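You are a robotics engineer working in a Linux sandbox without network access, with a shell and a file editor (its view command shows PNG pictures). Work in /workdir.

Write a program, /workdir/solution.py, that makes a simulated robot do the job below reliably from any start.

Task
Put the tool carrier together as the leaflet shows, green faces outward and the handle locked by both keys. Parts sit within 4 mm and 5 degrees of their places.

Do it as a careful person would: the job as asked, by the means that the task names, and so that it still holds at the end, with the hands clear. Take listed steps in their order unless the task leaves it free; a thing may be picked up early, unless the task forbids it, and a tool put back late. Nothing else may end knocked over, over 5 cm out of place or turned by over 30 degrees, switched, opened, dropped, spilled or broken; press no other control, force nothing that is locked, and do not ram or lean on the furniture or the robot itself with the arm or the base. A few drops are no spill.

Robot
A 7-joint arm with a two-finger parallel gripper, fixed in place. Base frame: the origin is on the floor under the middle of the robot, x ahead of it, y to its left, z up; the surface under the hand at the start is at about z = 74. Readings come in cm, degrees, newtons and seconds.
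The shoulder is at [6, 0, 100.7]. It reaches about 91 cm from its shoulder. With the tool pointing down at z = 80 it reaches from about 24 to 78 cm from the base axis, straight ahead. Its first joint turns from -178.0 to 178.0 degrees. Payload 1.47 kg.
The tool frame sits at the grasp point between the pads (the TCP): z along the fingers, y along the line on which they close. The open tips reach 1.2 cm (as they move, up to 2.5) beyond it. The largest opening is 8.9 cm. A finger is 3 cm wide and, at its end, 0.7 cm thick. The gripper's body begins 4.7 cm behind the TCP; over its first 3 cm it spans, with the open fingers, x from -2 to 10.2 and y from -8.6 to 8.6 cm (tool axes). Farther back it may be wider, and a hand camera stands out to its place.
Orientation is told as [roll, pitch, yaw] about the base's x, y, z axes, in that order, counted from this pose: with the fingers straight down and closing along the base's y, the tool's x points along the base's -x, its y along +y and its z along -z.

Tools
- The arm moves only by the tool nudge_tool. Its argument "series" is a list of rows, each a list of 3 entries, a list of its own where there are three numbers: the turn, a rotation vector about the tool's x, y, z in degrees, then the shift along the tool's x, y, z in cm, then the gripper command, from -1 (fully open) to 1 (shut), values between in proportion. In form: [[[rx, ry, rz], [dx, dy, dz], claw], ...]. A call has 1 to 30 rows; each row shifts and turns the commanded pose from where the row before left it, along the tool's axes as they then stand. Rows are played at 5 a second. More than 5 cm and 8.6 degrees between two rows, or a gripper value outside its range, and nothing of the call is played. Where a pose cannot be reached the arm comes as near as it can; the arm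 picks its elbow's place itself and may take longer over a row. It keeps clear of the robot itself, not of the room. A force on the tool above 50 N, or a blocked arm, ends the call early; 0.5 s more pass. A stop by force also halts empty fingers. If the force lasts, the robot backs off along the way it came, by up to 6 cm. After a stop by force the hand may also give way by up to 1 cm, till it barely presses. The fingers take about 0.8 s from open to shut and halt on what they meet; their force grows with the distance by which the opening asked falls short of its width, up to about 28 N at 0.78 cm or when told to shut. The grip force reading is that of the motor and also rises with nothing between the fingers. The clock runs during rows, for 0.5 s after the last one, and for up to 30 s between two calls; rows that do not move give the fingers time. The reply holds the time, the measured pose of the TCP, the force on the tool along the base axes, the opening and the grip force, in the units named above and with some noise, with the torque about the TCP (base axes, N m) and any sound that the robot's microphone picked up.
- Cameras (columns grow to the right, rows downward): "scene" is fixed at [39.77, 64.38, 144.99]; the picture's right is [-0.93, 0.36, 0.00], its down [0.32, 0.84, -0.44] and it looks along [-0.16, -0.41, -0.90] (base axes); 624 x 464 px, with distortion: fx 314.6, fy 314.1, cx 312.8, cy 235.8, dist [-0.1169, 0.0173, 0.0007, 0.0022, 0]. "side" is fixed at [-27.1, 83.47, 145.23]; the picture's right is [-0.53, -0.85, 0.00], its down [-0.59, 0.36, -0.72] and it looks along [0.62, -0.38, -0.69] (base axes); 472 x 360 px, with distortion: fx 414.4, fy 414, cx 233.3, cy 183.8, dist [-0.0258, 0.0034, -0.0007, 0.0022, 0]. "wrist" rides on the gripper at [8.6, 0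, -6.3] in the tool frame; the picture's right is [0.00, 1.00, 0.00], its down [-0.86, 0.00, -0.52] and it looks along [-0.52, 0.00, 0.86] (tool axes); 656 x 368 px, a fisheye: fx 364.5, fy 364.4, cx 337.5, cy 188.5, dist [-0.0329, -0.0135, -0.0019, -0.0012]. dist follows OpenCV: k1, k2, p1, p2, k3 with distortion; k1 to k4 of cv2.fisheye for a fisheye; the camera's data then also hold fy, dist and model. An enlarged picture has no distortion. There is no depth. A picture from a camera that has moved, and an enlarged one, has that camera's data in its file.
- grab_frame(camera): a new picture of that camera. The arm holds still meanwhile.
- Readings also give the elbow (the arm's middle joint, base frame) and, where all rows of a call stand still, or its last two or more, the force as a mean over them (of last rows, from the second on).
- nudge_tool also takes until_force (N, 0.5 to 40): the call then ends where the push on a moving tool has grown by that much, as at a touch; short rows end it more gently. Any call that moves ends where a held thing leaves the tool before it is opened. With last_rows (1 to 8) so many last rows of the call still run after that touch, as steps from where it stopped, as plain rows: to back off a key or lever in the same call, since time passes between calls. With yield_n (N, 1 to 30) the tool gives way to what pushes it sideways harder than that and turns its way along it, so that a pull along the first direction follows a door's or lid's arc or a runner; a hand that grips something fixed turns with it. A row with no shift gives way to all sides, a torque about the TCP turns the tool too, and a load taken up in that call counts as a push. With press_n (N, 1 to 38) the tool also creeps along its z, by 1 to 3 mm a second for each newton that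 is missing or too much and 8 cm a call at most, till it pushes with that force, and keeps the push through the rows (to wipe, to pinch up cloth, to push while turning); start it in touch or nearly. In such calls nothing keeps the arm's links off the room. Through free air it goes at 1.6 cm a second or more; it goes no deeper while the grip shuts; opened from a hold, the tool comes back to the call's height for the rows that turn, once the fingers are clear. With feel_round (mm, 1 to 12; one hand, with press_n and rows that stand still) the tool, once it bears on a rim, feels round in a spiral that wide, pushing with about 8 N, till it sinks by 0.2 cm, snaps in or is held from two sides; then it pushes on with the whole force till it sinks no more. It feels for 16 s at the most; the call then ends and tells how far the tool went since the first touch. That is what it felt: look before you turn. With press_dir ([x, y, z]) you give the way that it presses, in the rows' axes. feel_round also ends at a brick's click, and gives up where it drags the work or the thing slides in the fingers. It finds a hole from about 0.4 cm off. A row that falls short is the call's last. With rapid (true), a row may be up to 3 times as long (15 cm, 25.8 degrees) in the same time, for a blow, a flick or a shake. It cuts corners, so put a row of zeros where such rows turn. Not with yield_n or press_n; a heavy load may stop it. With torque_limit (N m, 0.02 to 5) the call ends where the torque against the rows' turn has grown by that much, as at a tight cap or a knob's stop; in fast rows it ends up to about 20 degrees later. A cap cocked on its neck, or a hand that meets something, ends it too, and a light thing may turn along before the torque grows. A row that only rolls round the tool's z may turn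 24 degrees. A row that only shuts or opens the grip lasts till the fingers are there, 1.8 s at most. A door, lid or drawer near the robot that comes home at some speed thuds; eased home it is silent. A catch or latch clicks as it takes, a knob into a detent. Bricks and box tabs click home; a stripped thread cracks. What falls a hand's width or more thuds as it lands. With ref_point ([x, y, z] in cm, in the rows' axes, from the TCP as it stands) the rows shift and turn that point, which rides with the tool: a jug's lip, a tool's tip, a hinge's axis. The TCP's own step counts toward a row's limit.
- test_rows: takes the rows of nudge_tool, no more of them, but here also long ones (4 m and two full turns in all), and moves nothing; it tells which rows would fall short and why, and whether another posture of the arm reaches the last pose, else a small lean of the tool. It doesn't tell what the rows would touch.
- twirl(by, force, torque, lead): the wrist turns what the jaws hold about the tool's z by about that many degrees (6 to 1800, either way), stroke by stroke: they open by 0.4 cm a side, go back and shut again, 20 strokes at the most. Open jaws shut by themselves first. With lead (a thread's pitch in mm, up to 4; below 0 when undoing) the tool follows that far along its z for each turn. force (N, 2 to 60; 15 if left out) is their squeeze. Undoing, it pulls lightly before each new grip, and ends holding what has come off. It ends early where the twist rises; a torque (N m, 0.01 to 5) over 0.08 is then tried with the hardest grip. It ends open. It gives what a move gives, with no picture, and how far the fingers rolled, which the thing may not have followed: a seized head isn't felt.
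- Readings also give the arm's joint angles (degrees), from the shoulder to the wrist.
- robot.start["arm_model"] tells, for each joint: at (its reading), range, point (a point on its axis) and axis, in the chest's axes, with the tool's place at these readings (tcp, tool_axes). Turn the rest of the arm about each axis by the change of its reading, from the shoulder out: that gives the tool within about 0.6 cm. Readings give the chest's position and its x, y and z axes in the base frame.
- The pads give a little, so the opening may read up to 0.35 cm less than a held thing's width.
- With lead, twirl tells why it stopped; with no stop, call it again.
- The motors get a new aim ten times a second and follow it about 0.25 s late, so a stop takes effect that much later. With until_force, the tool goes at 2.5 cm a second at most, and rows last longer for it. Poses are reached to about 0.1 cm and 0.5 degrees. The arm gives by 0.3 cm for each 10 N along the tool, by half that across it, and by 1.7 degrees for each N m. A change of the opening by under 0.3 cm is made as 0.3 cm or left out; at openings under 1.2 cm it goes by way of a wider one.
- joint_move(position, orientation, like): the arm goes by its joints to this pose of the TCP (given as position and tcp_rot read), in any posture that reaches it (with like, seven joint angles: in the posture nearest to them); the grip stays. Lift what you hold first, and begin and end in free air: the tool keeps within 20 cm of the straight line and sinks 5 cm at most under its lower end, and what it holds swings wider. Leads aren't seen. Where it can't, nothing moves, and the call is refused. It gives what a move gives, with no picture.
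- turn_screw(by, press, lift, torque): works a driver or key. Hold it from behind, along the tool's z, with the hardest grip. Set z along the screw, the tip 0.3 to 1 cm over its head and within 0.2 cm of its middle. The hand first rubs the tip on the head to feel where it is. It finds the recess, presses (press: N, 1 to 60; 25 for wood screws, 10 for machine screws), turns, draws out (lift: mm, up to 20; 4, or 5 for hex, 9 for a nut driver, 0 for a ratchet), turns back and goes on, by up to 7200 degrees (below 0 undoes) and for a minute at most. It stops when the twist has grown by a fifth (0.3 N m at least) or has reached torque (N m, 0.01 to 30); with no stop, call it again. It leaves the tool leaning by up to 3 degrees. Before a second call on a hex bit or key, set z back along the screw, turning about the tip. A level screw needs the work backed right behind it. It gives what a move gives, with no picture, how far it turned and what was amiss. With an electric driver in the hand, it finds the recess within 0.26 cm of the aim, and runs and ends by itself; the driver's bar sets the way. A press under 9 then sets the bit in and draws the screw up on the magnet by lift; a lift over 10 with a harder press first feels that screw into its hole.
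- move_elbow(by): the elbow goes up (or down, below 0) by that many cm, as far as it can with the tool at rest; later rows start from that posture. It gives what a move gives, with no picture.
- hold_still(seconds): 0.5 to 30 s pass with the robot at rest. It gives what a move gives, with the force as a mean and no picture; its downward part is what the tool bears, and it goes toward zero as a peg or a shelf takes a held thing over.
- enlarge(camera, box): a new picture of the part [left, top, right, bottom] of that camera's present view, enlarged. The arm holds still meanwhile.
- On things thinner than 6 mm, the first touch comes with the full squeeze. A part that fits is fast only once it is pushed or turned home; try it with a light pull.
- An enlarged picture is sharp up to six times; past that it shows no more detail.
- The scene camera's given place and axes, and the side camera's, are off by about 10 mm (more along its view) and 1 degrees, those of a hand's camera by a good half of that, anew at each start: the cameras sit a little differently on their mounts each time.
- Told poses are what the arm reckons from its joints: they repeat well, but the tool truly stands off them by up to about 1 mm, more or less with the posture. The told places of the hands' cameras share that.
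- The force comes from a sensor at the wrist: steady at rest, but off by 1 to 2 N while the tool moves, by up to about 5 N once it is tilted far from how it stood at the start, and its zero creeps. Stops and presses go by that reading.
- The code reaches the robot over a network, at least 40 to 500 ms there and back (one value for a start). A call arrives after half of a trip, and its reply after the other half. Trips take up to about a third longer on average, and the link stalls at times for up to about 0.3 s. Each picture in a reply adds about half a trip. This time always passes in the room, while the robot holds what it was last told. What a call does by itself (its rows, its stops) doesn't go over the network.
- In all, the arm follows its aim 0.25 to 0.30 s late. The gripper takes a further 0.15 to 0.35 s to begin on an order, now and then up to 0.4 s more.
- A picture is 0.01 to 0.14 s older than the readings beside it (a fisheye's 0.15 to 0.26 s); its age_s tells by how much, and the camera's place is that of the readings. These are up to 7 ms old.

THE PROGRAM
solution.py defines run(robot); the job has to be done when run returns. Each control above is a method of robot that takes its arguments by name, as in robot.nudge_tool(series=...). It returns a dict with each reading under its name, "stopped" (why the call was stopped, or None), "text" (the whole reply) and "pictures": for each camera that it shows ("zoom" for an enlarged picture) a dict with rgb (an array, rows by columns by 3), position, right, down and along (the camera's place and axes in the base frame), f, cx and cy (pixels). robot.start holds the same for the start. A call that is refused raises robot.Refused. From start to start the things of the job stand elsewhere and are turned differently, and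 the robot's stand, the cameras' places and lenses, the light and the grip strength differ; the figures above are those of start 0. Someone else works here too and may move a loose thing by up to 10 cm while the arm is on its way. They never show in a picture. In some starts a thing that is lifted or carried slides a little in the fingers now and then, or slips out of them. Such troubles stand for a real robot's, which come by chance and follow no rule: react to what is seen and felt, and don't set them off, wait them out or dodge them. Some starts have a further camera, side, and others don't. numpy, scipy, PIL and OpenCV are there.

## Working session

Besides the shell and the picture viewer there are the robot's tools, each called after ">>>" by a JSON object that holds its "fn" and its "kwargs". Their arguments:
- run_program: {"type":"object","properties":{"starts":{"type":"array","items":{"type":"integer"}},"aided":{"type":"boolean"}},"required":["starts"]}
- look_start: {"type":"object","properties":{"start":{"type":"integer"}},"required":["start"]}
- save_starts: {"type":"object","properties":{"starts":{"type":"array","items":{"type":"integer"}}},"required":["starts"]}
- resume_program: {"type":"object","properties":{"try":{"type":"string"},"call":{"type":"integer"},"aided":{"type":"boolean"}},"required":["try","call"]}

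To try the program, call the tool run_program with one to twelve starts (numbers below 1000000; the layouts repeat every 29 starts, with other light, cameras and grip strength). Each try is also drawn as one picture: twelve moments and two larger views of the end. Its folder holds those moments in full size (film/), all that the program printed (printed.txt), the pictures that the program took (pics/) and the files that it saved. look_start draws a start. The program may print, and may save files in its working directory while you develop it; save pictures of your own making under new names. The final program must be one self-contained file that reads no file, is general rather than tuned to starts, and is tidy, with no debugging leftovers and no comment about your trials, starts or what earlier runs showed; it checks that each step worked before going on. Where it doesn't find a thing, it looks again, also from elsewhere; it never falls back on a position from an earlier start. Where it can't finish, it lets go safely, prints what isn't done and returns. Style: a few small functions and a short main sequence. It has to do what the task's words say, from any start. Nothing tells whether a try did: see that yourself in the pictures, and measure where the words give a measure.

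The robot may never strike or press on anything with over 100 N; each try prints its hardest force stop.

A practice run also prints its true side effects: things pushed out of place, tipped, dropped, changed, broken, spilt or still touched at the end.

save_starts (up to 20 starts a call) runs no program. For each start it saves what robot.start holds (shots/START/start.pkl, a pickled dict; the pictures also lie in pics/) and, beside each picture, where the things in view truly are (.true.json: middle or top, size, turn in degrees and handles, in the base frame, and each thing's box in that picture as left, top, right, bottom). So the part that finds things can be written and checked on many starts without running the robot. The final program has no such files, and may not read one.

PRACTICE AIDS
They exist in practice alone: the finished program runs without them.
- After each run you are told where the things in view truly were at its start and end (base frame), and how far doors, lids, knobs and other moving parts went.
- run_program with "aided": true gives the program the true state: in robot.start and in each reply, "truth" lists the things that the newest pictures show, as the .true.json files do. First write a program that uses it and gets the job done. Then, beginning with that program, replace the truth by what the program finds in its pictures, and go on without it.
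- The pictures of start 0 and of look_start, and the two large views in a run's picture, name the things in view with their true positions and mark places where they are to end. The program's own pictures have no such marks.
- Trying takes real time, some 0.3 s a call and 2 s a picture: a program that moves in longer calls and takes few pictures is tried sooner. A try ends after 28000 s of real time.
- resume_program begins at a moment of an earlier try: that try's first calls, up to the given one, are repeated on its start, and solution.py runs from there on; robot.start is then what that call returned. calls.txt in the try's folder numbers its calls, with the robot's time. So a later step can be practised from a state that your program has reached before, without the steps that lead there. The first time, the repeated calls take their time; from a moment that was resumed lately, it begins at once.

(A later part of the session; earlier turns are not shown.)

View /workdir/runs/068_start102/film.png

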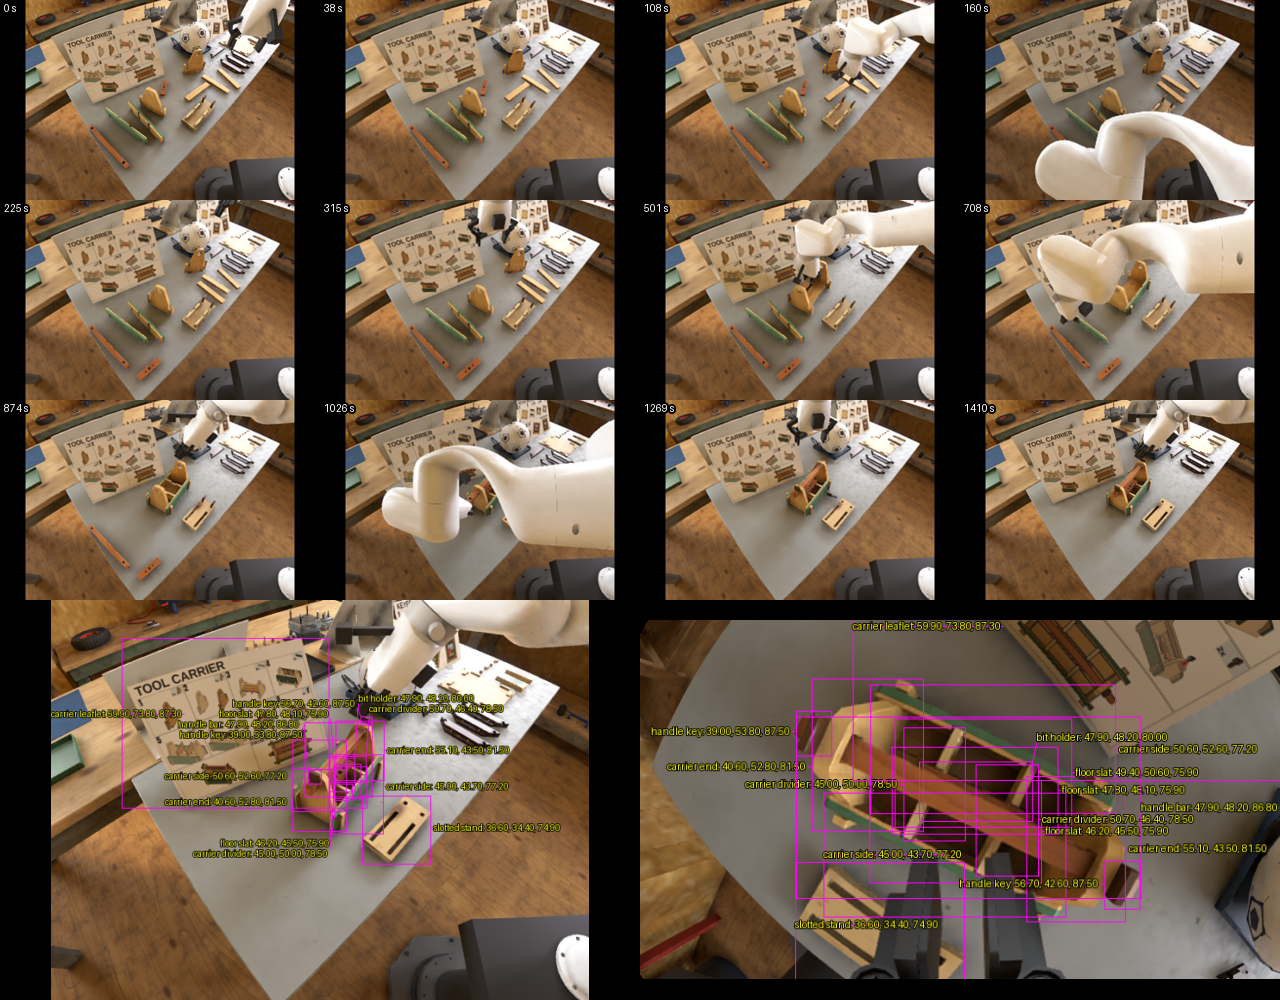

